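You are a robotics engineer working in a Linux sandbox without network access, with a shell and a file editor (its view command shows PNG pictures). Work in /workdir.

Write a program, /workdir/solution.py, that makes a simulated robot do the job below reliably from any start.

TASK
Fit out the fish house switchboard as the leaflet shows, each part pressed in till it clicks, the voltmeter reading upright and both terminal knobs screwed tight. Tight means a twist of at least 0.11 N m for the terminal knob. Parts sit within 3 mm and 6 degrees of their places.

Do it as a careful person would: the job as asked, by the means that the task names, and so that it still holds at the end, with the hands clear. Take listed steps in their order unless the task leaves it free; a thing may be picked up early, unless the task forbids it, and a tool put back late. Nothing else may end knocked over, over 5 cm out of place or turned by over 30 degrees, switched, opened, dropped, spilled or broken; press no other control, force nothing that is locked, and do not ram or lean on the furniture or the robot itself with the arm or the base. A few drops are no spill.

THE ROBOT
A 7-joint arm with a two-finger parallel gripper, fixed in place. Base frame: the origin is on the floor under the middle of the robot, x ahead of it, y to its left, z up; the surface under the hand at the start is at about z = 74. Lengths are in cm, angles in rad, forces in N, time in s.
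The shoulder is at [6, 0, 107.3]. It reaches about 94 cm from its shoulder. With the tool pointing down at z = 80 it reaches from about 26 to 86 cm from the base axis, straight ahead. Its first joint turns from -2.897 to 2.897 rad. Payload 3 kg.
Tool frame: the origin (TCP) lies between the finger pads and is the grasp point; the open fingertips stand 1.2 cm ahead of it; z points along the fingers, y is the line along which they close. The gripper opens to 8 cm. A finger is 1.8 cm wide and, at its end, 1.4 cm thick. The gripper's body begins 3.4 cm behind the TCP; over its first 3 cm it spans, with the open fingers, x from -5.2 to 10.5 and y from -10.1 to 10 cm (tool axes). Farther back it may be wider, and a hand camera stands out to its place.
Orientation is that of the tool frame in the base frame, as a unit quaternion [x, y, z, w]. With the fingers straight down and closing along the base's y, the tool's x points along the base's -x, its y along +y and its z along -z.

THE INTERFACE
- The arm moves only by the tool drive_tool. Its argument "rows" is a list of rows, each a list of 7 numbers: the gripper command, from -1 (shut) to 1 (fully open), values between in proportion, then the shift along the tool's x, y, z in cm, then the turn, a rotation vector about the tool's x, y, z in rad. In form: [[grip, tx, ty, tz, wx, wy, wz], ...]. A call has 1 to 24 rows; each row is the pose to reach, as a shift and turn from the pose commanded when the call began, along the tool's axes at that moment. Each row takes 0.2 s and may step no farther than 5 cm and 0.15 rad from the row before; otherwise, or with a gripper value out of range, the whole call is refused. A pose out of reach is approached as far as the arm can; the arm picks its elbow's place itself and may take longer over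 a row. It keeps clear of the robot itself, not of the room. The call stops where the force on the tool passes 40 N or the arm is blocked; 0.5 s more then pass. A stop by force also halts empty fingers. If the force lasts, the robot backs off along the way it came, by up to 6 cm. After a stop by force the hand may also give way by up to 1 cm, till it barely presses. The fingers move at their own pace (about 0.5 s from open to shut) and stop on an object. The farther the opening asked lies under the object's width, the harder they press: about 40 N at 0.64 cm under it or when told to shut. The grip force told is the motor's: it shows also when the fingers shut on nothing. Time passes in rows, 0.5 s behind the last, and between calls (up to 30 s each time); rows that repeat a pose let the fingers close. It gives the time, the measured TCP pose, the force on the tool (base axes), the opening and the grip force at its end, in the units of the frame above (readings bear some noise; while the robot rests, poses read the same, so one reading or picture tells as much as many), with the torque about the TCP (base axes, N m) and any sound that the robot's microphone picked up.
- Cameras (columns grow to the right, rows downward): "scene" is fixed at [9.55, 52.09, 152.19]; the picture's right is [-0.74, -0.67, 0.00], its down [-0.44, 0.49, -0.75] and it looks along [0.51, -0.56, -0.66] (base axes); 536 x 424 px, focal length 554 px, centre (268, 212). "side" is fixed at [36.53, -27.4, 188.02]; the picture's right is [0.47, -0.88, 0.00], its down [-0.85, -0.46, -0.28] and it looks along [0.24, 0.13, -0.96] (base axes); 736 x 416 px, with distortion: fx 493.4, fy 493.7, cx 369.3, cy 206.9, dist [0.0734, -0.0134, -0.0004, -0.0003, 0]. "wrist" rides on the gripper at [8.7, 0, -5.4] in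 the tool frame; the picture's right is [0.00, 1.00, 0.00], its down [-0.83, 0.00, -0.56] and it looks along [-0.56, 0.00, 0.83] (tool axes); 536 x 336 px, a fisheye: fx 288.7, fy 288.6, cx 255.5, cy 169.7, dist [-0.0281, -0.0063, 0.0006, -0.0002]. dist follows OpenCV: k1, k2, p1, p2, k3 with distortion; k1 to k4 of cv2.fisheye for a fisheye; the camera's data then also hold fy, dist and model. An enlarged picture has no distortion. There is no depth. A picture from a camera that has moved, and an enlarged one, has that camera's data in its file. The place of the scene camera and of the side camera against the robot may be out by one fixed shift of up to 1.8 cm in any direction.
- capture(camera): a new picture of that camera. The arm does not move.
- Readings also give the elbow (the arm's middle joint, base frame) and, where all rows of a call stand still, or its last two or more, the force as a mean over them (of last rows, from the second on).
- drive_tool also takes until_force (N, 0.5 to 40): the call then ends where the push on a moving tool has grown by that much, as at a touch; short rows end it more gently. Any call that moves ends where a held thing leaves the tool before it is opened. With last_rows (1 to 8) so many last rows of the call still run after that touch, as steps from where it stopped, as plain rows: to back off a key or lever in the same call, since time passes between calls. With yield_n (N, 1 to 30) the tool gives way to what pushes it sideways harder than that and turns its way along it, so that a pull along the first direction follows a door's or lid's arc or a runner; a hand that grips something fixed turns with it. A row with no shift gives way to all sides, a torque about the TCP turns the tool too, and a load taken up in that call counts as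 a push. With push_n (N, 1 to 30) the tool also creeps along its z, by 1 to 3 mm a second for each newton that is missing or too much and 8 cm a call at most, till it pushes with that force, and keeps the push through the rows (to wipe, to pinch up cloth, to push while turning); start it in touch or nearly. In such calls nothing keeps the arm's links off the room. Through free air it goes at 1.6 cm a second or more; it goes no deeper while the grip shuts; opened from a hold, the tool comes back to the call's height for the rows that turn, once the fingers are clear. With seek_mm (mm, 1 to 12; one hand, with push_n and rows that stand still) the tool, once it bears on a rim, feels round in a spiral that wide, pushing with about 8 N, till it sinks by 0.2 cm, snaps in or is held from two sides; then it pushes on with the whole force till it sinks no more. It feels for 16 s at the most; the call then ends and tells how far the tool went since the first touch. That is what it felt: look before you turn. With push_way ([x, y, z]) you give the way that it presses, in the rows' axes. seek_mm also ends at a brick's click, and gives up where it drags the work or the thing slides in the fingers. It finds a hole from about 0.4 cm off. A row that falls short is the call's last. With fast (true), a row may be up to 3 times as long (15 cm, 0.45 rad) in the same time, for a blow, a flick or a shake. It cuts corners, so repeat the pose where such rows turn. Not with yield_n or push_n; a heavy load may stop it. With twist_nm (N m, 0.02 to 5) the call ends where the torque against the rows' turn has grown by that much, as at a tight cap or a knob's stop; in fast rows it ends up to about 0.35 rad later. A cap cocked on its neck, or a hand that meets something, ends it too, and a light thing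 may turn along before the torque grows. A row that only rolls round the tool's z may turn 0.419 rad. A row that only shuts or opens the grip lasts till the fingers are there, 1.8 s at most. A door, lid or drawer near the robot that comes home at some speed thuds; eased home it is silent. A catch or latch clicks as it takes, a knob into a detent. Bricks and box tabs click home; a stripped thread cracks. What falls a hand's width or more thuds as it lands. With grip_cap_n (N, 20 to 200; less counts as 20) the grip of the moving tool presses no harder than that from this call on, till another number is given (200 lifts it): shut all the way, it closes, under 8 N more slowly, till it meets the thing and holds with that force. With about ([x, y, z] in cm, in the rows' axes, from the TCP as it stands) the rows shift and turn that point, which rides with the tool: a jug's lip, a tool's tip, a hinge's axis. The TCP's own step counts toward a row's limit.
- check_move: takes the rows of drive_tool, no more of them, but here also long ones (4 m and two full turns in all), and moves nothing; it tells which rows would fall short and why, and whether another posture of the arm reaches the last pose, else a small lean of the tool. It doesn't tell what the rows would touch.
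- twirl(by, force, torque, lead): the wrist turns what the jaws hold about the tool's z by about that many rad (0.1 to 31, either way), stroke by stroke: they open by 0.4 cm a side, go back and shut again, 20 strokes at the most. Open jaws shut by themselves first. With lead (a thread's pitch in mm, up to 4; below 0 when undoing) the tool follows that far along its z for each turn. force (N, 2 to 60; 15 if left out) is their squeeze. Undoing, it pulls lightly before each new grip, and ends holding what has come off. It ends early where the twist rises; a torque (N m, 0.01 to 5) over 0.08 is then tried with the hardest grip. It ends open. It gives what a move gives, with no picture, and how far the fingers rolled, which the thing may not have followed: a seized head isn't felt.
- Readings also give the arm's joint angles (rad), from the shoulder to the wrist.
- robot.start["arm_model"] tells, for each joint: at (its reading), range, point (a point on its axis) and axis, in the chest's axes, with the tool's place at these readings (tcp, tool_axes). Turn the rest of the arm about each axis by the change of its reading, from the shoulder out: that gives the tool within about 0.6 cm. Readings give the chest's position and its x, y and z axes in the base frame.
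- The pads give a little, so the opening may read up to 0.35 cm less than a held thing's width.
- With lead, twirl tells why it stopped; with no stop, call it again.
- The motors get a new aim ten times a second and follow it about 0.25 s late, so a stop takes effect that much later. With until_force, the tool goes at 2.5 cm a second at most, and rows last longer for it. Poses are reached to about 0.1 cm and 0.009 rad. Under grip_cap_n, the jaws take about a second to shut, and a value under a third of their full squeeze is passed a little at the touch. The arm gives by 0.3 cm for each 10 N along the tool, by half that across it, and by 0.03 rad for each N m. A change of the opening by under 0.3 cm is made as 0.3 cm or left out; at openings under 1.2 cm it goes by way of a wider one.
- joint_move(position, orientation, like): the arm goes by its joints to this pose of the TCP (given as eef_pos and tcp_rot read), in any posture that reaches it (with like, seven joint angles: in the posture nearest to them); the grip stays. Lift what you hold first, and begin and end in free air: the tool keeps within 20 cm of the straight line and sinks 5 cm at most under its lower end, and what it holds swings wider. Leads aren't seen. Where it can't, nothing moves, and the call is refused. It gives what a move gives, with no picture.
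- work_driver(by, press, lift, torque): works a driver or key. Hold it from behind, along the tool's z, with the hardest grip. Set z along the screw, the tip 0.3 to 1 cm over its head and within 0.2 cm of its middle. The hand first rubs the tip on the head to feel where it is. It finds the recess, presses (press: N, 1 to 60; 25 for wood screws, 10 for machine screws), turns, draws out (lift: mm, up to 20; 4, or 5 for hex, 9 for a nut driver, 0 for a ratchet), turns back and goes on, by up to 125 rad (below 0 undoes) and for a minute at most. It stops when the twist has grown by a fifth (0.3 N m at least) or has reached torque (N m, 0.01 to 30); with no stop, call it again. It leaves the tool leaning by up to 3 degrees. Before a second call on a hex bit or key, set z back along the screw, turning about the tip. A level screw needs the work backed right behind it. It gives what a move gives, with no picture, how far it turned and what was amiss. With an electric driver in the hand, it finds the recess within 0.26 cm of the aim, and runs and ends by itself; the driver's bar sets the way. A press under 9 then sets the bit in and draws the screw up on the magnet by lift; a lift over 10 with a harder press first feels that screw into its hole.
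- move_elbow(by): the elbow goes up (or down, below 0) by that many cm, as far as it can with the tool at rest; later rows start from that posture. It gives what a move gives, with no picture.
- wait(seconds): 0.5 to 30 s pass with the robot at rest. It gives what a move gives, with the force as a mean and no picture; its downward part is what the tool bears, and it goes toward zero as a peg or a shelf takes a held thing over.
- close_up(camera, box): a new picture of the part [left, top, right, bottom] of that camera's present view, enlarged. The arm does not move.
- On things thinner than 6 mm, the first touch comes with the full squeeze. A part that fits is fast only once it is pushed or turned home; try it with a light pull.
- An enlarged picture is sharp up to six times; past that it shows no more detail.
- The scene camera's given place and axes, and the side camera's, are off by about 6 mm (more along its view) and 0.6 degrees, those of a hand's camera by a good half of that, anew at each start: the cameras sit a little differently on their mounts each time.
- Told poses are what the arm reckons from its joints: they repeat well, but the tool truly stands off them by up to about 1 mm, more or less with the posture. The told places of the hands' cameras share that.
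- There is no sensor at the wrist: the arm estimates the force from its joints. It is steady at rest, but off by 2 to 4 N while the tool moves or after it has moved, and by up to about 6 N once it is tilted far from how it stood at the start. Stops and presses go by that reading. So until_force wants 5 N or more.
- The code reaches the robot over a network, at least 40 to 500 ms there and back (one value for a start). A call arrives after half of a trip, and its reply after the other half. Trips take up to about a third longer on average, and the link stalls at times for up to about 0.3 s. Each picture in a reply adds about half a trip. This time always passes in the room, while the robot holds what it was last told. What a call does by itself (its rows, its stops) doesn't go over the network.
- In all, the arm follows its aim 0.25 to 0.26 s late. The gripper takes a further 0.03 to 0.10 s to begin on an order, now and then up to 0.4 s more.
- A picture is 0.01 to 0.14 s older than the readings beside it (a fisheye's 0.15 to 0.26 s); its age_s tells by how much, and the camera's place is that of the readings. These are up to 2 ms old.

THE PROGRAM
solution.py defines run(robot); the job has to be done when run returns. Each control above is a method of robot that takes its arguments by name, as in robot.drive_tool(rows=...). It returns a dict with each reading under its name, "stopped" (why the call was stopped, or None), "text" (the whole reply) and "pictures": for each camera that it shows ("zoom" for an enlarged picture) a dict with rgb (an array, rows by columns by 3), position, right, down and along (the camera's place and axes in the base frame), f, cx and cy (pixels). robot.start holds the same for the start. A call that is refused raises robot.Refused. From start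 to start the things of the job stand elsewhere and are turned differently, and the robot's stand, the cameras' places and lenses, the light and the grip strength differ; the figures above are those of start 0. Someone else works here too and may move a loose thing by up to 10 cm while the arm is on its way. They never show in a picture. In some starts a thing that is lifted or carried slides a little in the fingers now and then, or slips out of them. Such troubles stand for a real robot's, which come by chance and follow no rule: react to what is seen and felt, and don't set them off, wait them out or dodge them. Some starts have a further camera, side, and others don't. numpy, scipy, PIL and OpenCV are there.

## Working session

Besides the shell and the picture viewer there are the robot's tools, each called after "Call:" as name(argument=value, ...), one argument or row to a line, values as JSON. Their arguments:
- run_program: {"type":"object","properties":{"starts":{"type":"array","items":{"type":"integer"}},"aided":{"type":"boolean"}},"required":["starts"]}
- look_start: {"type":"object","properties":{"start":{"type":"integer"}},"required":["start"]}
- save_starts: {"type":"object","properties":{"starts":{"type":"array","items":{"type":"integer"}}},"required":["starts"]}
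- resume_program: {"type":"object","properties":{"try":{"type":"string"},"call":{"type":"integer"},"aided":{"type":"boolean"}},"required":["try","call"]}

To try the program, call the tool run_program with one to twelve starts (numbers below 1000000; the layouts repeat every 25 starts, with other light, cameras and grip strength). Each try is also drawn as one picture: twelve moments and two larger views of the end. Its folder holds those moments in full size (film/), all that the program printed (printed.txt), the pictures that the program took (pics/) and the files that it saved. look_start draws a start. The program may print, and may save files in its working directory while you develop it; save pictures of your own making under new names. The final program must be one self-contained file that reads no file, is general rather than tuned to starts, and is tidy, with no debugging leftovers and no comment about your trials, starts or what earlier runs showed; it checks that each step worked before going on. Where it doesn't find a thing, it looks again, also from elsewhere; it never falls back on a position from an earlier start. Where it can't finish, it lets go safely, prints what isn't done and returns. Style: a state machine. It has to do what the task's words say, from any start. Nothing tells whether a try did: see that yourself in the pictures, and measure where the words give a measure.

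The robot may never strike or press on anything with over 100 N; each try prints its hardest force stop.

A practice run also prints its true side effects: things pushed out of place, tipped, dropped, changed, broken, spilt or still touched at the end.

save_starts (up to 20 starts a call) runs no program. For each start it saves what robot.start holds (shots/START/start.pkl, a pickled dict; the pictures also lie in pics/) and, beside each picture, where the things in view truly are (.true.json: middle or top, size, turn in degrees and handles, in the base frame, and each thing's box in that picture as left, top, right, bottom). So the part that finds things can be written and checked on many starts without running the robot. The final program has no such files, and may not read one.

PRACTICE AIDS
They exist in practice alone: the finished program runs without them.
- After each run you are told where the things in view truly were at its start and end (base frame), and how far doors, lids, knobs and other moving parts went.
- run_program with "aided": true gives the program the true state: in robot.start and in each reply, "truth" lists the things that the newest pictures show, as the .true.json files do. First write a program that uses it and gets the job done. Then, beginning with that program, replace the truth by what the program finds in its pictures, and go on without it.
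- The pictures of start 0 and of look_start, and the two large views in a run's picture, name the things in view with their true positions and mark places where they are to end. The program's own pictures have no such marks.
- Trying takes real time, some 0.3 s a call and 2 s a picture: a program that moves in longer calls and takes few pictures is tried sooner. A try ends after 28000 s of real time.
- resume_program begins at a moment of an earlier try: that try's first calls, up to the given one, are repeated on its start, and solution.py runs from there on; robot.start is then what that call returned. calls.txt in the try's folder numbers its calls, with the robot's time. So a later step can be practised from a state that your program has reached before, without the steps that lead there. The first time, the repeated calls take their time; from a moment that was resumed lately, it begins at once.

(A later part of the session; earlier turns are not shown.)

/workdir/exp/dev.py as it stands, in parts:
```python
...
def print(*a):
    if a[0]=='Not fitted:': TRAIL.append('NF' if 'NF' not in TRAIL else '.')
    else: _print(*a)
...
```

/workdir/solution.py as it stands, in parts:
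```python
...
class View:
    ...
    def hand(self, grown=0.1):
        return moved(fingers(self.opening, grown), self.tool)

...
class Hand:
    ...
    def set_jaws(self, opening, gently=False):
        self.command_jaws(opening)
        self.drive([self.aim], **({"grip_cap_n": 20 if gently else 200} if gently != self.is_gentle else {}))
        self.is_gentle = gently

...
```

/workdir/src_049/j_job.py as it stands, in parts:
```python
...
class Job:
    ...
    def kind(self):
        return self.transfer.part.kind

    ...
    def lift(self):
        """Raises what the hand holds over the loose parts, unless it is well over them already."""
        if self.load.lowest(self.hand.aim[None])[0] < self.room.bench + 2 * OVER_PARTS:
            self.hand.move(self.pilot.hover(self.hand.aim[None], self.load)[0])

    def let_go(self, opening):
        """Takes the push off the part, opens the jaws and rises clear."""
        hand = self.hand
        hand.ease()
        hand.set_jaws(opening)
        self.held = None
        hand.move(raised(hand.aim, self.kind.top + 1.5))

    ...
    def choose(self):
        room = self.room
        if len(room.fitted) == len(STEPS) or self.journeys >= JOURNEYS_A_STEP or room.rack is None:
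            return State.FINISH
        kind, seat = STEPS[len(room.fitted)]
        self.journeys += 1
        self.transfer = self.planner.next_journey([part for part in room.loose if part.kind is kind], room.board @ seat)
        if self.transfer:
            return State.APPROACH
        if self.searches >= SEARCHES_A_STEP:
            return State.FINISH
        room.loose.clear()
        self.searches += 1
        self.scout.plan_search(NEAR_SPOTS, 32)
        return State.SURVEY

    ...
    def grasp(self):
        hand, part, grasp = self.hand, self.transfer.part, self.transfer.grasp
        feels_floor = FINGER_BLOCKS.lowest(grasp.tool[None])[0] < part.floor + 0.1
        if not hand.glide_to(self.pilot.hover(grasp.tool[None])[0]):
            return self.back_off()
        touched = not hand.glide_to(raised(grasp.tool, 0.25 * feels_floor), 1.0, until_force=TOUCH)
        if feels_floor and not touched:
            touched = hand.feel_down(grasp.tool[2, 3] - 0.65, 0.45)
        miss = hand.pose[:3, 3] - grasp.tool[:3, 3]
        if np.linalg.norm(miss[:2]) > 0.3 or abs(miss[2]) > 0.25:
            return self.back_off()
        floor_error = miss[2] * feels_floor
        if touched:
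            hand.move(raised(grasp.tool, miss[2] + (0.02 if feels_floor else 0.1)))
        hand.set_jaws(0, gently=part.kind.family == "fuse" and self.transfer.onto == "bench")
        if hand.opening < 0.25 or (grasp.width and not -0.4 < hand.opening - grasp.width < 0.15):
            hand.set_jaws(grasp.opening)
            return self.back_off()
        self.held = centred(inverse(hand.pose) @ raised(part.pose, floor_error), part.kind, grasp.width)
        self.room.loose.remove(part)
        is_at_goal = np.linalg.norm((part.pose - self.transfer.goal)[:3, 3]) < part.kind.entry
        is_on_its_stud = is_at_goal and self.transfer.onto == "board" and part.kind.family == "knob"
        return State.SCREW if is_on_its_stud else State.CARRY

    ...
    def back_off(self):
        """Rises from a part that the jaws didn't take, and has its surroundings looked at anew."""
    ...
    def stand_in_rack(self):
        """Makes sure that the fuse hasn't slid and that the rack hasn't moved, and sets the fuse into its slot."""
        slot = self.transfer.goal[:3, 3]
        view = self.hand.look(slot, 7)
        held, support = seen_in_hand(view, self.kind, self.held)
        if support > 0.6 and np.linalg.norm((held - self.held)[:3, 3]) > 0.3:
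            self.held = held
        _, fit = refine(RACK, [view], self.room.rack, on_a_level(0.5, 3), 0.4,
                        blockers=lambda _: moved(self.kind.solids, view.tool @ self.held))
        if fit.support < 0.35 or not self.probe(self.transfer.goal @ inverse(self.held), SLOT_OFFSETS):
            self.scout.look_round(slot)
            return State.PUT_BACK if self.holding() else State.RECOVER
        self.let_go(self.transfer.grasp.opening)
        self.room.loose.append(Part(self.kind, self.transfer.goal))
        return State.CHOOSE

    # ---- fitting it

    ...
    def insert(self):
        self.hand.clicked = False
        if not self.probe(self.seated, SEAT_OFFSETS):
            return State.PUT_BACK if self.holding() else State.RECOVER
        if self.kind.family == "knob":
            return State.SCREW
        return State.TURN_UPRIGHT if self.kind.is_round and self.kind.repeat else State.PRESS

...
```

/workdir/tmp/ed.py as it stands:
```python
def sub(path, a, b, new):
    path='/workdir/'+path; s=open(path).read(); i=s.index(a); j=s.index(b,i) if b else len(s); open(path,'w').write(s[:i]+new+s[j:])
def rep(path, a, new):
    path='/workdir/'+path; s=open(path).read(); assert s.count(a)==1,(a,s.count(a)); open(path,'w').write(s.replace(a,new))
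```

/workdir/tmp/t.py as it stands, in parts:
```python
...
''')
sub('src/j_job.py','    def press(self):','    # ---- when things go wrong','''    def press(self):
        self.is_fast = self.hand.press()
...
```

Call:
run_program(
  starts=[148,149,150,151,152,153,154,155,156,157,158,159],
)

```text
start 148: the program ran to its end; ended at 1409 s after 895 calls; force stops 0; side effects: none; picture: runs/049_start148/film.png
truly, at the start (base frame, cm): flat fuse middle [58.3, -58.6, 74.2], turned 72.0 degrees; flat fuse middle [35.7, -39.6, 74.2], turned -72.0 degrees; flat fuse middle [39.0, -78.1, 74.2], turned -159.0 degrees; flat fuse middle [72.3, -42.2, 74.2], turned 20.0 degrees; flat fuse middle [45.6, -53.9, 74.2], turned 159.0 degrees; flat fuse middle [42.5, -62.2, 74.2], turned 90.0 degrees; fuse cover middle [50.5, -65.8, 75.2], turned 5.0 degrees; cube relay middle [75.8, -6.9, 75.4], turned 104.0 degrees; cube relay middle [48.3, -17.3, 75.4], turned -153.0 degrees; rocker switch middle [45.2, -29.3, 75.2], turned 64.0 degrees; rocker switch middle [79.7, -19.0, 75.2], turned 130.0 degrees; rocker switch middle [71.5, -18.2, 75.2], turned -73.0 degrees; voltmeter middle [87.5, -8.2, 75.8], turned -46.0 degrees; usb charger middle [55.3, -9.0, 75.8], turned 143.0 degrees; power outlet middle [88.6, -24.7, 75.8], turned 121.0 degrees; dome lamp middle [77.9, -30.2, 75.7], turned 75.0 degrees
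truly, at the end (base frame, cm): flat fuse middle [48.4, -45.0, 79.9], turned -135.0 degrees; flat fuse middle [50.2, -46.8, 79.9], turned -135.0 degrees; flat fuse middle [46.5, -43.1, 79.9], turned -135.0 degrees; flat fuse middle [52.0, -45.0, 80.0], turned -135.0 degrees; flat fuse middle [48.3, -41.4, 79.9], turned -135.0 degrees; flat fuse middle [50.2, -43.2, 79.9], turned -135.0 degrees; fuse cover middle [49.3, -44.1, 80.0], turned 45.0 degrees; cube relay middle [62.1, -35.5, 80.4], turned 45.0 degrees; cube relay middle [66.1, -31.4, 80.3], turned -135.0 degrees; rocker switch middle [61.9, -27.3, 78.1], turned 45.0 degrees; rocker switch middle [57.9, -31.3, 78.1], turned 45.0 degrees; rocker switch middle [53.8, -35.3, 78.1], turned -135.0 degrees; voltmeter middle [70.2, -35.6, 77.7], turned -135.0 degrees; usb charger middle [66.2, -39.6, 77.7], turned -135.0 degrees; power outlet middle [62.2, -43.6, 77.7], turned 124.0 degrees; dome lamp middle [58.1, -39.5, 78.2], turned 94.0 degrees

start 149: the program ran to its end; ended at 1844 s after 948 calls; force stops 0; side effects: none; picture: runs/049_start149/film.png
truly, at the start (base frame, cm): flat fuse middle [81.8, -21.0, 74.2], turned 98.0 degrees; flat fuse middle [66.2, -29.7, 74.2], turned 172.0 degrees; flat fuse middle [49.7, 10.1, 74.2], turned 94.0 degrees; flat fuse middle [53.6, 0.8, 74.2], turned 96.0 degrees; flat fuse middle [51.8, -8.9, 74.2], turned -50.0 degrees; flat fuse middle [73.6, -12.8, 74.2], turned -103.0 degrees; fuse cover middle [81.8, -10.9, 75.2], turned -160.0 degrees; cube relay middle [85.6, 25.8, 75.4], turned -27.0 degrees; cube relay middle [55.8, 33.7, 75.4], turned 123.0 degrees; rocker switch middle [55.3, 18.2, 75.2], turned -47.0 degrees;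 rocker switch middle [76.2, 32.6, 75.2], turned -132.0 degrees; rocker switch middle [68.7, 44.4, 75.2], turned 141.0 degrees; voltmeter middle [84.3, 19.9, 75.8], turned 174.0 degrees; usb charger middle [47.7, 50.5, 75.8], turned 8.0 degrees; power outlet middle [62.6, 34.6, 75.8], turned -39.0 degrees; dome lamp middle [82.7, 44.1, 75.7], turned 54.0 degrees
truly, at the end (base frame, cm): flat fuse middle [68.6, 5.0, 79.9], turned -90.0 degrees; flat fuse middle [68.6, 2.4, 79.9], turned -90.0 degrees; flat fuse middle [66.0, 5.0, 79.9], turned -90.0 degrees; flat fuse middle [66.0, 2.5, 79.9], turned -90.0 degrees; flat fuse middle [63.4, 4.9, 79.9], turned -90.0 degrees; flat fuse middle [63.4, 2.5, 79.9], turned -90.0 degrees; fuse cover middle [66.0, 3.7, 80.0], turned -90.0 degrees; cube relay middle [69.0, 18.8, 80.3], turned -90.0 degrees; cube relay middle [69.0, 24.5, 80.3], turned 90.0 degrees; rocker switch middle [63.0, 24.5, 78.1], turned -90.0 degrees; rocker switch middle [63.0, 18.8, 78.1], turned -90.0 degrees; rocker switch middle [63.0, 13.1, 78.2], turned 90.0 degrees; voltmeter middle [74.8, 24.5, 77.7], turned -90.0 degrees; usb charger middle [74.8, 18.8, 77.7], turned -90.0 degrees; power outlet middle [74.8, 13.1, 77.7], turned -38.0 degrees; dome lamp middle [69.0, 13.1, 78.2], turned -57.0 degrees

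start 150: the program ran to its end; ended at 1574 s after 893 calls; force stops 0; side effects: none; picture: runs/049_start150/film.png
truly, at the start (base frame, cm): flat fuse middle [78.1, -4.2, 74.2], turned -166.0 degrees; flat fuse middle [48.3, -33.3, 74.2], turned 114.0 degrees; flat fuse middle [45.8, -25.9, 74.2], turned 135.0 degrees; flat fuse middle [60.9, -29.2, 74.2], turned -113.0 degrees; flat fuse middle [36.8, -34.1, 74.2], turned 130.0 degrees; flat fuse middle [43.2, -31.7, 74.2], turned 55.0 degrees; fuse cover middle [75.8, -32.7, 75.2], turned -67.0 degrees; cube relay middle [46.9, 8.6, 75.4], turned -149.0 degrees; cube relay middle [78.0, 18.3, 75.4], turned 0.0 degrees; rocker switch middle [46.2, -0.1, 75.2], turned -107.0 degrees; rocker switch middle [68.6, 14.0, 75.2], turned 137.0 degrees; rocker switch middle [51.8, -26.7, 75.2], turned 37.0 degrees; voltmeter middle [79.3, 3.4, 75.8], turned 41.0 degrees; usb charger middle [59.8, 25.5, 75.8], turned -153.0 degrees; power outlet middle [59.8, 5.4, 75.8], turned -8.0 degrees; dome lamp middle [87.9, 25.0, 75.7], turned -157.0 degrees
truly, at the end (base frame, cm): flat fuse middle [63.6, -20.1, 79.9], turned 90.0 degrees; flat fuse middle [58.4, -20.1, 79.9], turned 90.0 degrees; flat fuse middle [58.4, -22.6, 79.9], turned 90.0 degrees; flat fuse middle [61.0, -22.6, 79.9], turned 90.0 degrees; flat fuse middle [63.6, -22.6, 79.9], turned 90.0 degrees; flat fuse middle [61.0, -20.1, 79.9], turned 90.0 degrees; fuse cover middle [61.0, -21.3, 80.0], turned -90.0 degrees; cube relay middle [64.0, -0.5, 80.3], turned 90.0 degrees; cube relay middle [64.0, -6.2, 80.3], turned -90.0 degrees; rocker switch middle [58.0, -0.5, 78.1], turned -90.0 degrees; rocker switch middle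 [58.0, -6.2, 78.1], turned 90.0 degrees; rocker switch middle [58.0, -11.9, 78.1], turned 90.0 degrees; voltmeter middle [69.8, -0.5, 77.7], turned -90.0 degrees; usb charger middle [69.8, -6.2, 77.7], turned -90.0 degrees; power outlet middle [69.8, -11.9, 77.7], turned -8.0 degrees; dome lamp middle [64.0, -11.9, 78.2], turned 115.0 degrees

start 151: the program ran to its end; ended at 1484 s after 968 calls; force stops 1, the hardest at 40 N; side effects: none; picture: runs/049_start151/film.png
truly, at the start (base frame, cm): flat fuse middle [60.1, -34.9, 74.2], turned 24.0 degrees; flat fuse middle [67.1, -10.4, 74.2], turned -131.0 degrees; flat fuse middle [47.9, -9.9, 74.2], turned -61.0 degrees; flat fuse middle [76.5, -1.5, 74.2], turned 57.0 degrees; flat fuse middle [48.1, 6.5, 74.2], turned -35.0 degrees; flat fuse middle [74.1, -13.4, 74.2], turned -121.0 degrees; fuse cover middle [46.0, -1.8, 75.2], turned 21.0 degrees; cube relay middle [35.5, 27.1, 75.4], turned -123.0 degrees; cube relay middle [48.6, 11.5, 75.4], turned 24.0 degrees; rocker switch middle [73.1, 48.0, 75.2], turned -75.0 degrees; rocker switch middle [73.0, 30.0, 75.2], turned 4.0 degrees; rocker switch middle [48.5, 17.0, 75.2], turned 9.0 degrees; voltmeter middle [80.3, 39.7, 75.8], turned 154.0 degrees; usb charger middle [42.8, 35.1, 75.8], turned 167.0 degrees; power outlet middle [52.5, 32.1, 75.8], turned -92.0 degrees; dome lamp middle [76.7, 10.1, 75.7], turned 99.0 degrees
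truly, at the end (base frame, cm): flat fuse middle [63.6, -0.1, 79.9], turned -90.0 degrees; flat fuse middle [63.6, -2.6, 79.9], turned -90.0 degrees; flat fuse middle [61.0, -0.1, 79.9], turned -90.0 degrees; flat fuse middle [61.0, -2.5, 79.9], turned -90.0 degrees; flat fuse middle [58.4, 0.0, 79.9], turned -90.0 degrees; flat fuse middle [58.4, -2.5, 79.9], turned -90.0 degrees; fuse cover middle [61.0, -1.3, 80.0], turned 90.0 degrees; cube relay middle [64.0, 19.5, 80.3], turned -90.0 degrees; cube relay middle [64.0, 13.8, 80.3], turned -90.0 degrees; rocker switch middle [58.0, 19.5, 78.1], turned -90.0 degrees; rocker switch middle [58.0, 13.8, 78.1], turned -90.0 degrees; rocker switch middle [58.0, 8.1, 78.1], turned -90.0 degrees; voltmeter middle [69.8, 19.5, 77.7], turned -89.0 degrees; usb charger middle [69.8, 13.8, 77.7], turned 90.0 degrees; power outlet middle [69.8, 8.1, 77.7], turned -131.0 degrees; dome lamp middle [64.0, 8.1, 78.2], turned 104.0 degrees

start 152: the program ran to its end; ended at 1654 s after 1024 calls; force stops 2, the hardest at 45 N; side effects: none; picture: runs/049_start152/film.png
truly, at the start (base frame, cm): flat fuse middle [85.0, -4.1, 74.2], turned -128.0 degrees; flat fuse middle [52.7, -22.1, 74.2], turned -172.0 degrees; flat fuse middle [55.1, 3.3, 74.2], turned 25.0 degrees; flat fuse middle [48.2, 18.7, 74.2], turned -32.0 degrees; flat fuse middle [67.0, -3.7, 74.2], turned 177.0 degrees; flat fuse middle [75.9, -3.8, 74.2], turned 106.0 degrees; fuse cover middle [48.3, -9.4, 75.2], turned -145.0 degrees; cube relay middle [69.8, 44.3, 75.4], turned -81.0 degrees; cube relay middle [52.2, 58.1, 75.4], turned 179.0 degrees; rocker switch middle [82.8, 27.7, 75.2], turned -97.0 degrees; rocker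 switch middle [58.3, 51.2, 75.2], turned -42.0 degrees; rocker switch middle [63.0, 38.1, 75.2], turned -162.0 degrees; voltmeter middle [78.7, 44.1, 75.8], turned -150.0 degrees; usb charger middle [47.4, 49.7, 75.8], turned 56.0 degrees; power outlet middle [53.6, 24.7, 75.8], turned 39.0 degrees; dome lamp middle [72.3, 59.6, 75.7], turned -11.0 degrees
truly, at the end (base frame, cm): flat fuse middle [66.0, 7.5, 79.9], turned -90.0 degrees; flat fuse middle [63.4, 9.9, 80.0], turned -90.0 degrees; flat fuse middle [63.4, 7.5, 79.9], turned -90.0 degrees; flat fuse middle [68.6, 9.9, 79.9], turned -90.0 degrees; flat fuse middle [68.6, 7.5, 79.9], turned -90.0 degrees; flat fuse middle [66.0, 10.0, 79.9], turned -90.0 degrees; fuse cover middle [66.0, 8.7, 80.0], turned -90.0 degrees; cube relay middle [69.0, 23.8, 80.3], turned -90.0 degrees; cube relay middle [69.0, 29.5, 80.3], turned 90.0 degrees; rocker switch middle [63.0, 29.5, 78.1], turned -90.0 degrees; rocker switch middle [63.0, 23.8, 78.1], turned -90.0 degrees; rocker switch middle [63.0, 18.1, 78.1], turned 90.0 degrees; voltmeter middle [74.8, 29.5, 77.7], turned -90.0 degrees; usb charger middle [74.8, 23.8, 77.7], turned 90.0 degrees; power outlet middle [74.8, 18.1, 77.7], turned 41.0 degrees; dome lamp middle [69.0, 18.1, 78.2], turned -108.0 degrees

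start 153: the program ran to its end; ended at 1567 s after 906 calls; force stops 0; side effects: none; picture: runs/049_start153/film.png
truly, at the start (base frame, cm): flat fuse middle [44.6, 15.8, 74.2], turned -53.0 degrees; flat fuse middle [47.7, 4.5, 74.2], turned -30.0 degrees; flat fuse middle [57.9, -24.4, 74.2], turned 110.0 degrees; flat fuse middle [65.5, -6.8, 74.2], turned 154.0 degrees; flat fuse middle [40.8, -18.6, 74.2], turned -145.0 degrees; flat fuse middle [47.7, -4.9, 74.2], turned -39.0 degrees; fuse cover middle [75.8, -9.4, 75.2], turned 28.0 degrees; cube relay middle [57.5, 42.4, 75.4], turned 125.0 degrees; cube relay middle [84.6, 42.8, 75.4], turned 59.0 degrees; rocker switch middle [46.2, 25.7, 75.2], turned -23.0 degrees; rocker switch middle [37.9, 38.9, 75.2], turned 8.0 degrees; rocker switch middle [52.6, 34.1, 75.2], turned -162.0 degrees; voltmeter middle [36.0, 29.9, 75.8], turned 119.0 degrees; usb charger middle [38.8, 21.1, 75.8], turned 52.0 degrees; power outlet middle [54.4, 53.2, 75.8], turned -46.0 degrees; dome lamp middle [77.0, 18.1, 75.7], turned -144.0 degrees
truly, at the end (base frame, cm): flat fuse middle [61.0, 2.5, 79.9], turned -90.0 degrees; flat fuse middle [63.6, 2.5, 79.9], turned -90.0 degrees; flat fuse middle [61.0, 5.0, 79.9], turned -90.0 degrees; flat fuse middle [63.6, 5.0, 79.9], turned -90.0 degrees; flat fuse middle [58.4, 4.9, 79.9], turned -90.0 degrees; flat fuse middle [58.4, 2.5, 79.9], turned -90.0 degrees; fuse cover middle [61.0, 3.7, 80.0], turned 90.0 degrees; cube relay middle [64.0, 24.5, 80.3], turned 90.0 degrees; cube relay middle [64.0, 18.8, 80.3], turned -90.0 degrees; rocker switch middle [58.0, 24.5, 78.1], turned -90.0 degrees; rocker switch middle [58.0, 18.8,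 78.1], turned -90.0 degrees; rocker switch middle [58.0, 13.1, 78.1], turned 90.0 degrees; voltmeter middle [69.8, 24.5, 77.7], turned -90.0 degrees; usb charger middle [69.8, 18.8, 77.7], turned 90.0 degrees; power outlet middle [69.8, 13.1, 77.7], turned -95.0 degrees; dome lamp middle [64.0, 13.1, 78.2], turned 145.0 degrees

start 154: the program ran to its end; ended at 1720 s after 902 calls; force stops 1, the hardest at 40 N; side effects: none; picture: runs/049_start154/film.png
truly, at the start (base frame, cm): flat fuse middle [29.6, -31.2, 74.2], turned -52.0 degrees; flat fuse middle [45.5, -25.8, 74.2], turned 58.0 degrees; flat fuse middle [22.4, -40.5, 74.2], turned -61.0 degrees; flat fuse middle [46.6, -21.4, 74.2], turned 146.0 degrees; flat fuse middle [42.3, -34.4, 74.2], turned 67.0 degrees; flat fuse middle [36.8, -22.7, 74.2], turned -28.0 degrees; fuse cover middle [27.0, -55.5, 75.2], turned 149.0 degrees; cube relay middle [50.4, -16.8, 75.4], turned -81.0 degrees; cube relay middle [83.0, -23.7, 75.4], turned -135.0 degrees; rocker switch middle [78.5, -2.5, 75.2], turned -144.0 degrees; rocker switch middle [79.9, -16.4, 75.2], turned 41.0 degrees; rocker switch middle [75.4, 13.2, 75.2], turned 170.0 degrees; voltmeter middle [64.0, -2.6, 75.8], turned -135.0 degrees; usb charger middle [88.7, -2.4, 75.8], turned -177.0 degrees; power outlet middle [54.4, -6.3, 75.8], turned -156.0 degrees; dome lamp middle [74.5, -10.8, 75.7], turned -103.0 degrees
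truly, at the end (base frame, cm): flat fuse middle [52.0, -34.3, 79.9], turned -135.0 degrees; flat fuse middle [53.8, -36.1, 79.9], turned -135.0 degrees; flat fuse middle [50.1, -32.5, 79.9], turned -135.0 degrees; flat fuse middle [55.5, -34.4, 79.9], turned -135.0 degrees; flat fuse middle [51.9, -30.7, 79.9], turned -135.0 degrees; flat fuse middle [53.7, -32.5, 79.9], turned -135.0 degrees; fuse cover middle [52.8, -33.4, 80.0], turned -135.0 degrees; cube relay middle [69.7, -20.8, 80.3], turned -135.0 degrees; cube relay middle [65.6, -24.9, 80.3], turned -135.0 degrees; rocker switch middle [65.4, -16.6, 78.1], turned -135.0 degrees; rocker switch middle [61.4, -20.7, 78.1], turned 45.0 degrees; rocker switch middle [57.4, -24.7, 78.1], turned 45.0 degrees; voltmeter middle [73.8, -25.0, 77.7], turned -135.0 degrees; usb charger middle [69.7, -29.0, 77.7], turned -135.0 degrees; power outlet middle [65.7, -33.0, 77.7], turned 158.0 degrees; dome lamp middle [61.6, -28.9, 78.2], turned -152.0 degrees

start 155: the program ran to its end; ended at 1513 s after 862 calls; force stops 0; side effects: none; picture: runs/049_start155/film.png
truly, at the start (base frame, cm): flat fuse middle [42.8, 8.5, 74.2], turned -144.0 degrees; flat fuse middle [56.6, -22.3, 74.2], turned 134.0 degrees; flat fuse middle [43.9, 17.4, 74.2], turned -9.0 degrees; flat fuse middle [41.0, -8.6, 74.2], turned 129.0 degrees; flat fuse middle [88.6, -14.6, 74.2], turned 159.0 degrees; flat fuse middle [65.8, -25.5, 74.2], turned -11.0 degrees; fuse cover middle [76.2, -1.5, 75.2], turned 114.0 degrees; cube relay middle [71.4, 49.3, 75.4], turned 89.0 degrees; cube relay middle [38.8, 37.8, 75.4], turned 8.0 degrees; rocker switch middle [47.4, 36.0, 75.2], turned -74.0 degrees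; rocker switch middle [46.2, 48.9, 75.2], turned 17.0 degrees; rocker switch middle [48.0, 58.1, 75.2], turned 165.0 degrees; voltmeter middle [48.7, 26.1, 75.8], turned -6.0 degrees; usb charger middle [61.7, 40.8, 75.8], turned -128.0 degrees; power outlet middle [73.3, 57.6, 75.8], turned 51.0 degrees; dome lamp middle [73.2, 43.1, 75.7], turned 127.0 degrees
truly, at the end (base frame, cm): flat fuse middle [63.6, 10.0, 79.9], turned -90.0 degrees; flat fuse middle [63.6, 7.5, 79.9], turned -90.0 degrees; flat fuse middle [61.0, 9.9, 79.9], turned -90.0 degrees; flat fuse middle [61.0, 7.4, 79.9], turned -90.0 degrees; flat fuse middle [58.4, 10.0, 79.9], turned -90.0 degrees; flat fuse middle [58.4, 7.5, 79.9], turned -90.0 degrees; fuse cover middle [61.0, 8.7, 80.0], turned 90.0 degrees; cube relay middle [64.0, 29.5, 80.3], turned 90.0 degrees; cube relay middle [64.0, 23.8, 80.3], turned -90.0 degrees; rocker switch middle [58.0, 29.5, 78.1], turned -90.0 degrees; rocker switch middle [58.0, 23.8, 78.1], turned -90.0 degrees; rocker switch middle [58.0, 18.1, 78.1], turned 90.0 degrees; voltmeter middle [69.8, 29.5, 77.7], turned -90.0 degrees; usb charger middle [69.8, 23.8, 77.7], turned -90.0 degrees; power outlet middle [69.8, 18.1, 77.7], turned 7.0 degrees; dome lamp middle [64.0, 18.1, 78.2], turned 120.0 degrees

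start 156: the program ran to its end; ended at 1415 s after 925 calls; force stops 1, the hardest at 40 N; side effects: none; picture: runs/049_start156/film.png
truly, at the start (base frame, cm): flat fuse middle [40.5, -0.6, 74.2], turned 164.0 degrees; flat fuse middle [50.4, 8.3, 74.2], turned -146.0 degrees; flat fuse middle [61.2, -32.0, 74.2], turned 96.0 degrees; flat fuse middle [76.9, -0.5, 74.2], turned 111.0 degrees; flat fuse middle [82.6, -23.8, 74.2], turned 150.0 degrees; flat fuse middle [41.7, 15.5, 74.2], turned -43.0 degrees; fuse cover middle [75.2, -12.1, 75.2], turned -143.0 degrees; cube relay middle [79.1, 7.0, 75.4], turned -157.0 degrees; cube relay middle [79.1, 16.2, 75.4], turned 179.0 degrees; rocker switch middle [48.4, 16.7, 75.2], turned -166.0 degrees; rocker switch middle [69.0, 45.3, 75.2], turned -163.0 degrees; rocker switch middle [49.1, 23.1, 75.2], turned -146.0 degrees; voltmeter middle [78.0, 47.0, 75.8], turned 42.0 degrees; usb charger middle [71.2, 29.2, 75.8], turned -83.0 degrees; power outlet middle [79.0, 24.0, 75.8], turned 105.0 degrees; dome lamp middle [54.4, 31.2, 75.7], turned 84.0 degrees
truly, at the end (base frame, cm): flat fuse middle [63.6, -0.1, 79.9], turned -90.0 degrees; flat fuse middle [58.4, 0.0, 79.9], turned -90.0 degrees; flat fuse middle [61.0, 0.0, 79.9], turned -90.0 degrees; flat fuse middle [61.0, -2.5, 79.9], turned -90.0 degrees; flat fuse middle [63.6, -2.5, 79.9], turned -90.0 degrees; flat fuse middle [58.4, -2.6, 79.9], turned -90.0 degrees; fuse cover middle [61.0, -1.3, 80.0], turned -90.0 degrees; cube relay middle [64.0, 13.8, 80.3], turned 90.0 degrees; cube relay middle [64.0, 19.6, 80.4], turned 90.0 degrees; rocker switch middle [58.0, 19.5, 78.1], turned -90.0 degrees; rocker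 switch middle [58.0, 13.8, 78.1], turned 90.0 degrees; rocker switch middle [58.0, 8.1, 78.1], turned -90.0 degrees; voltmeter middle [69.8, 19.5, 77.7], turned -90.0 degrees; usb charger middle [69.8, 13.8, 77.7], turned -90.0 degrees; power outlet middle [69.8, 8.1, 77.7], turned 106.0 degrees; dome lamp middle [64.0, 8.1, 78.2], turned 61.0 degrees

start 157: the program ran to its end; ended at 1417 s after 865 calls; force stops 0; side effects: none; picture: runs/049_start157/film.png
truly, at the start (base frame, cm): flat fuse middle [75.9, -27.6, 74.2], turned 24.0 degrees; flat fuse middle [69.1, -25.5, 74.2], turned -154.0 degrees; flat fuse middle [43.0, -13.9, 74.2], turned 52.0 degrees; flat fuse middle [72.4, -44.8, 74.2], turned 47.0 degrees; flat fuse middle [75.6, -33.3, 74.2], turned 129.0 degrees; flat fuse middle [64.2, -25.0, 74.2], turned 130.0 degrees; fuse cover middle [44.2, -23.6, 75.2], turned 58.0 degrees; cube relay middle [51.4, -14.2, 75.4], turned -40.0 degrees; cube relay middle [72.2, 44.7, 75.4], turned 98.0 degrees; rocker switch middle [52.6, 24.9, 75.2], turned -126.0 degrees; rocker switch middle [44.9, 3.6, 75.2], turned -77.0 degrees; rocker switch middle [52.1, -4.3, 75.2], turned 140.0 degrees; voltmeter middle [59.0, 26.9, 75.8], turned -169.0 degrees; usb charger middle [43.1, 10.5, 75.8], turned -50.0 degrees; power outlet middle [73.9, 34.4, 75.8], turned -78.0 degrees; dome lamp middle [36.5, 29.0, 75.7], turned -123.0 degrees
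truly, at the end (base frame, cm): flat fuse middle [63.6, -10.1, 79.9], turned -90.0 degrees; flat fuse middle [58.4, -10.1, 79.9], turned -90.0 degrees; flat fuse middle [58.4, -12.5, 79.9], turned -90.0 degrees; flat fuse middle [61.0, -12.5, 79.9], turned -90.0 degrees; flat fuse middle [63.6, -12.6, 79.9], turned -90.0 degrees; flat fuse middle [61.0, -10.1, 79.9], turned -90.0 degrees; fuse cover middle [61.0, -11.3, 80.0], turned 90.0 degrees; cube relay middle [64.0, 3.8, 80.3], turned -90.0 degrees; cube relay middle [64.0, 9.5, 80.4], turned 90.0 degrees; rocker switch middle [58.0, 9.5, 78.1], turned -90.0 degrees; rocker switch middle [58.0, 3.8, 78.1], turned -90.0 degrees; rocker switch middle [58.0, -1.9, 78.1], turned 90.0 degrees; voltmeter middle [69.8, 9.5, 77.7], turned -90.0 degrees; usb charger middle [69.8, 3.8, 77.7], turned -90.0 degrees; power outlet middle [69.8, -1.9, 77.7], turned -129.0 degrees; dome lamp middle [64.0, -1.9, 78.2], turned -142.0 degrees

start 158: the program ran to its end; ended at 1458 s after 894 calls; force stops 1, the hardest at 40 N; side effects: none; picture: runs/049_start158/film.png
truly, at the start (base frame, cm): flat fuse middle [37.1, -8.9, 74.2], turned 153.0 degrees; flat fuse middle [87.8, -24.6, 74.2], turned -71.0 degrees; flat fuse middle [78.4, -22.0, 74.2], turned -170.0 degrees; flat fuse middle [39.5, -0.8, 74.2], turned -3.0 degrees; flat fuse middle [48.0, 0.5, 74.2], turned 9.0 degrees; flat fuse middle [48.9, 13.3, 74.2], turned -118.0 degrees; fuse cover middle [68.9, -26.6, 75.2], turned 14.0 degrees; cube relay middle [54.1, 32.5, 75.4], turned -100.0 degrees; cube relay middle [77.8, 48.6, 75.4], turned 107.0 degrees; rocker switch middle [74.4, 36.9, 75.2], turned -105.0 degrees;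 rocker switch middle [35.2, 38.5, 75.2], turned -48.0 degrees; rocker switch middle [46.1, 19.0, 75.2], turned 140.0 degrees; voltmeter middle [84.2, 30.3, 75.8], turned 150.0 degrees; usb charger middle [42.4, 32.1, 75.8], turned -177.0 degrees; power outlet middle [65.9, 42.6, 75.8], turned 81.0 degrees; dome lamp middle [78.4, 21.8, 75.7], turned 106.0 degrees
truly, at the end (base frame, cm): flat fuse middle [63.6, 0.0, 79.9], turned -90.0 degrees; flat fuse middle [63.6, -2.6, 79.9], turned -90.0 degrees; flat fuse middle [61.0, 0.0, 79.9], turned -90.0 degrees; flat fuse middle [61.0, -2.5, 79.9], turned -90.0 degrees; flat fuse middle [58.4, -0.1, 79.9], turned -90.0 degrees; flat fuse middle [58.4, -2.5, 80.0], turned -90.0 degrees; fuse cover middle [61.0, -1.3, 80.0], turned 90.0 degrees; cube relay middle [64.0, 19.5, 80.4], turned -90.0 degrees; cube relay middle [64.0, 13.8, 80.3], turned 90.0 degrees; rocker switch middle [58.0, 19.5, 78.1], turned -90.0 degrees; rocker switch middle [58.0, 13.8, 78.1], turned -90.0 degrees; rocker switch middle [58.0, 8.1, 78.1], turned 90.0 degrees; voltmeter middle [69.8, 19.5, 77.7], turned -90.0 degrees; usb charger middle [69.8, 13.8, 77.7], turned 90.0 degrees; power outlet middle [69.8, 8.1, 77.7], turned 41.0 degrees; dome lamp middle [64.0, 8.1, 78.2], turned 103.0 degrees

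start 159: the program ran to its end; ended at 1471 s after 927 calls; force stops 1, the hardest at 40 N; side effects: none; picture: runs/049_start159/film.png
truly, at the start (base frame, cm): flat fuse middle [62.8, -53.7, 74.2], turned 152.0 degrees; flat fuse middle [68.8, -43.7, 74.2], turned 54.0 degrees; flat fuse middle [52.7, -27.9, 74.2], turned -154.0 degrees; flat fuse middle [42.1, -41.1, 74.2], turned -105.0 degrees; flat fuse middle [39.9, -17.1, 74.2], turned -85.0 degrees; flat fuse middle [80.9, -10.4, 74.2], turned 145.0 degrees; fuse cover middle [76.8, -37.6, 75.2], turned -36.0 degrees; cube relay middle [56.0, 10.2, 75.4], turned -104.0 degrees; cube relay middle [80.5, 23.7, 75.4], turned -77.0 degrees; rocker switch middle [53.3, 23.6, 75.2], turned 140.0 degrees; rocker switch middle [40.0, -6.1, 75.2], turned -115.0 degrees; rocker switch middle [44.0, -11.9, 75.2], turned 117.0 degrees; voltmeter middle [50.4, 14.1, 75.8], turned 75.0 degrees; usb charger middle [68.8, 8.3, 75.8], turned 109.0 degrees; power outlet middle [49.7, -2.3, 75.8], turned 63.0 degrees; dome lamp middle [63.6, 18.6, 75.7], turned -145.0 degrees
truly, at the end (base frame, cm): flat fuse middle [61.0, -22.6, 79.9], turned 90.0 degrees; flat fuse middle [58.4, -20.0, 79.9], turned 90.0 degrees; flat fuse middle [61.0, -20.1, 79.9], turned 90.0 degrees; flat fuse middle [63.6, -20.1, 79.9], turned 90.0 degrees; flat fuse middle [63.6, -22.6, 79.9], turned 90.0 degrees; flat fuse middle [58.4, -22.6, 79.9], turned 90.0 degrees; fuse cover middle [61.0, -21.3, 80.0], turned -90.0 degrees; cube relay middle [64.0, -6.2, 80.3], turned 90.0 degrees; cube relay middle [64.0, -0.5, 80.3], turned -90.0 degrees; rocker switch middle [58.0, -0.5, 78.1], turned 90.0 degrees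; rocker switch middle [58.0, -6.2, 78.1], turned -90.0 degrees; rocker switch middle [58.0, -11.9, 78.1], turned 90.0 degrees; voltmeter middle [69.8, -0.5, 77.7], turned -90.0 degrees; usb charger middle [69.8, -6.2, 77.7], turned 90.0 degrees; power outlet middle [69.8, -11.9, 77.7], turned 61.0 degrees; dome lamp middle [64.0, -11.9, 78.2], turned -124.0 degrees
```

```bash
cd /workdir; for d in runs/049_*; do echo -n "$d printed=$(wc -c < $d/printed.txt) twirls=$(grep -c twirl $d/calls.txt)  "; done; echo; ls runs/049_start148 runs/049_start148/film; python - <<'E'
import cv2,glob,numpy as np
ims=[]
for d in sorted(glob.glob('runs/049_*')):
    im=cv2.imread(d+'/film.png'); c=im[740:1000,700:1180].copy(); cv2.putText(c,d[-3:],(5,20),0,.7,(255,255,255),2); ims.append(c)
cv2.imwrite('tmp/a.png',np.vstack([np.hstack(ims[i:i+3]) for i in range(0,12,3)]))
E
```

```text
runs/049_start148 printed=0 twirls=8  runs/049_start149 printed=0 twirls=8  runs/049_start150 printed=0 twirls=8  runs/049_start151 printed=0 twirls=8  runs/049_start152 printed=0 twirls=8  runs/049_start153 printed=0 twirls=8  runs/049_start154 printed=0 twirls=8  runs/049_start155 printed=0 twirls=8  runs/049_start156 printed=0 twirls=8  runs/049_start157 printed=0 twirls=8  runs/049_start158 printed=0 twirls=8  runs/049_start159 printed=0 twirls=8  
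runs/049_start148:
calls.txt
film
film.png
pics
printed.txt
solution.py

runs/049_start148/film:
00_0s.png
01_37s.png
02_90s.png
03_130s.png
04_181s.png
05_281s.png
06_391s.png
07_652s.png
08_838s.png
09_987s.png
10_1219s.png
11_1409s.png
```

View /workdir/tmp/a.png

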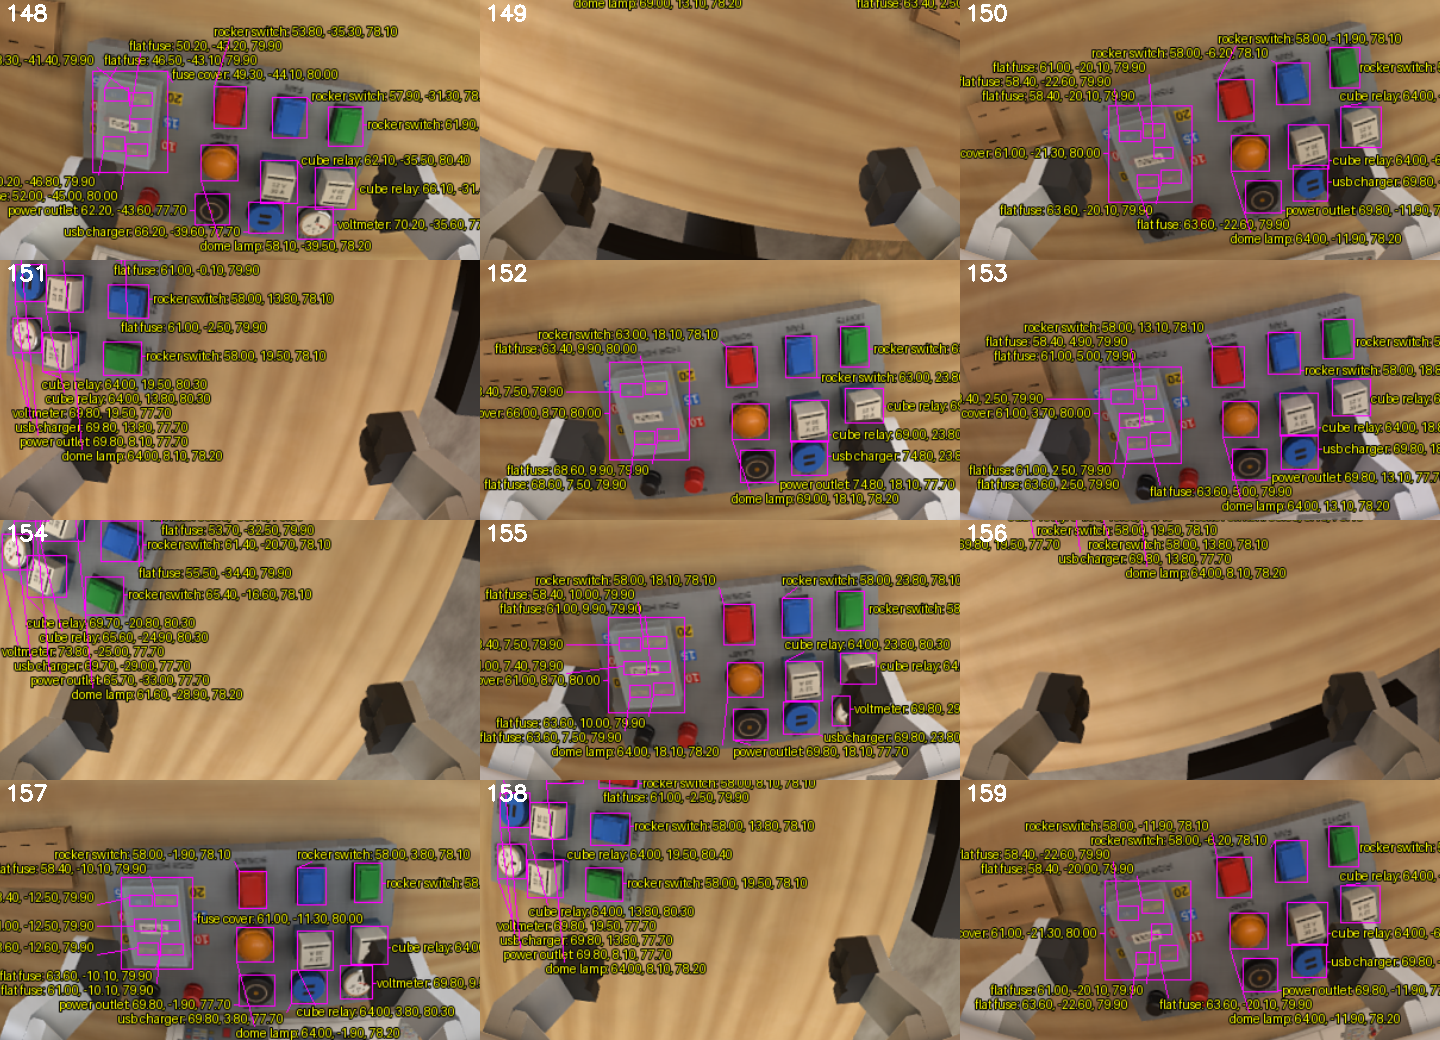

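```bash
cd /workdir && python - <<'E'
import cv2,glob,numpy as np
ims=[]
for s in (149,151,154,156,158,157):
    im=cv2.imread(f'runs/049_start{s}/film.png'); c=im[600:900,640:1280].copy() if s!=157 else im[700:1000,640:1280].copy(); cv2.putText(c,str(s),(5,290),0,.7,(255,255,255),2); ims.append(c)
cv2.imwrite('tmp/a.png',np.vstack([np.hstack(ims[i:i+2]) for i in range(0,6,2)]))
E
```

```text
(no output)
```

View /workdir/tmp/a.png

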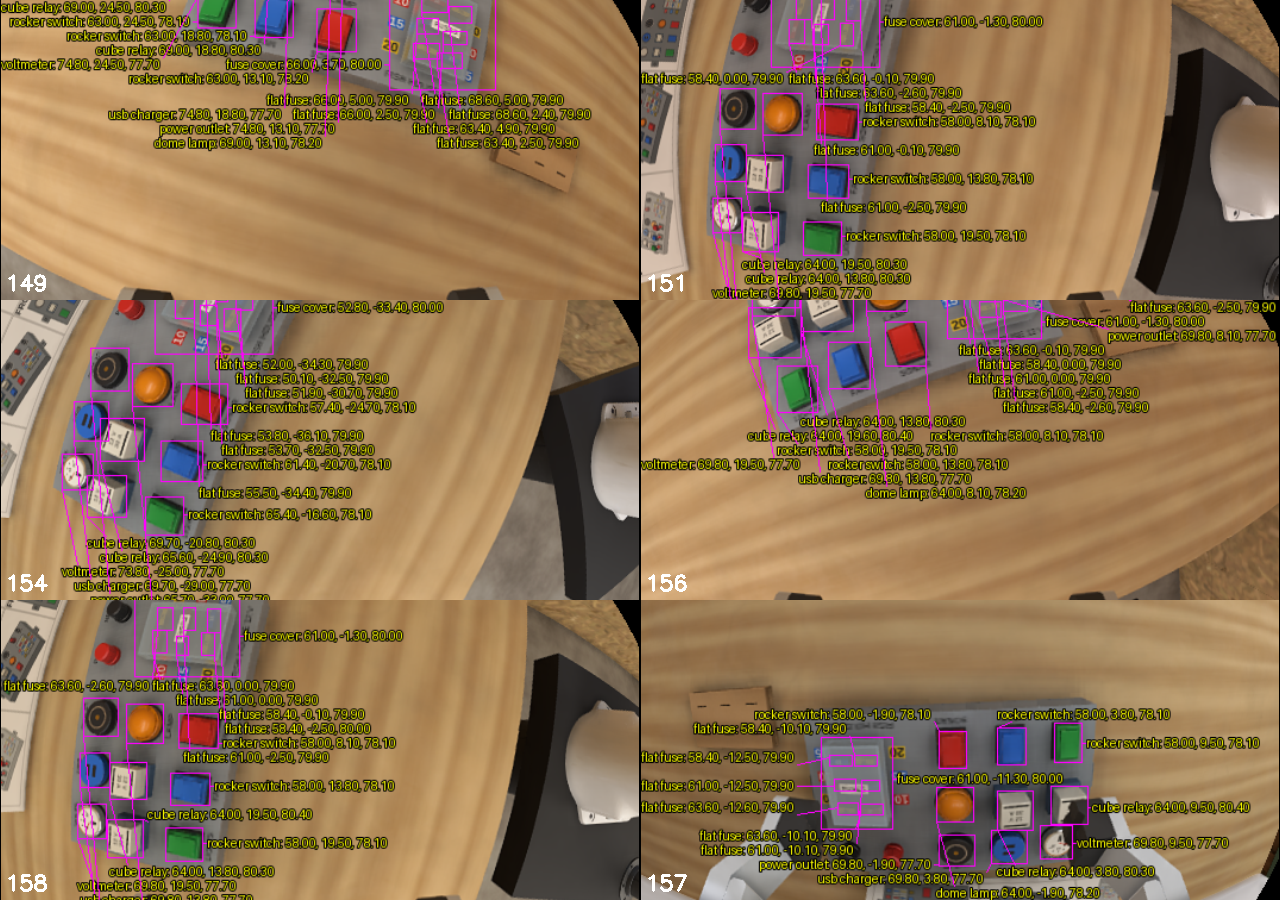

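```bash
cd /workdir && python - <<'E'
import sys; sys.path.insert(0,'tmp')
from ed import sub, rep
rep('src/j_job.py','''            hand.set_jaws(grasp.opening)
            return self.back_off()
''','''            print("Missed by the jaws:", part.kind.name)
            hand.set_jaws(grasp.opening)
            return self.back_off()
''')
rep('src/j_job.py','''        self.journeys += 1
        self.lift()
''','''        print("Put back to be taken anew:", self.kind.name)
        self.journeys += 1
        self.lift()
''')
rep('src/j_job.py','''            self.let_go(self.transfer.grasp.opening)
        self.held = None
''','''            self.let_go(self.transfer.grasp.opening)
        elif self.held is not None:
            print("Slipped out of the jaws:", self.kind.name)
        self.held = None
''')
E
diff -r src_049 src; rm -rf src_050; cp -r src src_050; cat src/*.py > solution.py; python -c "import ast;ast.parse(open('solution.py').read())"
```

```text
diff -r src_049/j_job.py src/j_job.py
202a203
>             print("Missed by the jaws:", part.kind.name)
266a268
>         print("Put back to be taken anew:", self.kind.name)
428a431,432
>         elif self.held is not None:
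>             print("Slipped out of the jaws:", self.kind.name)
```

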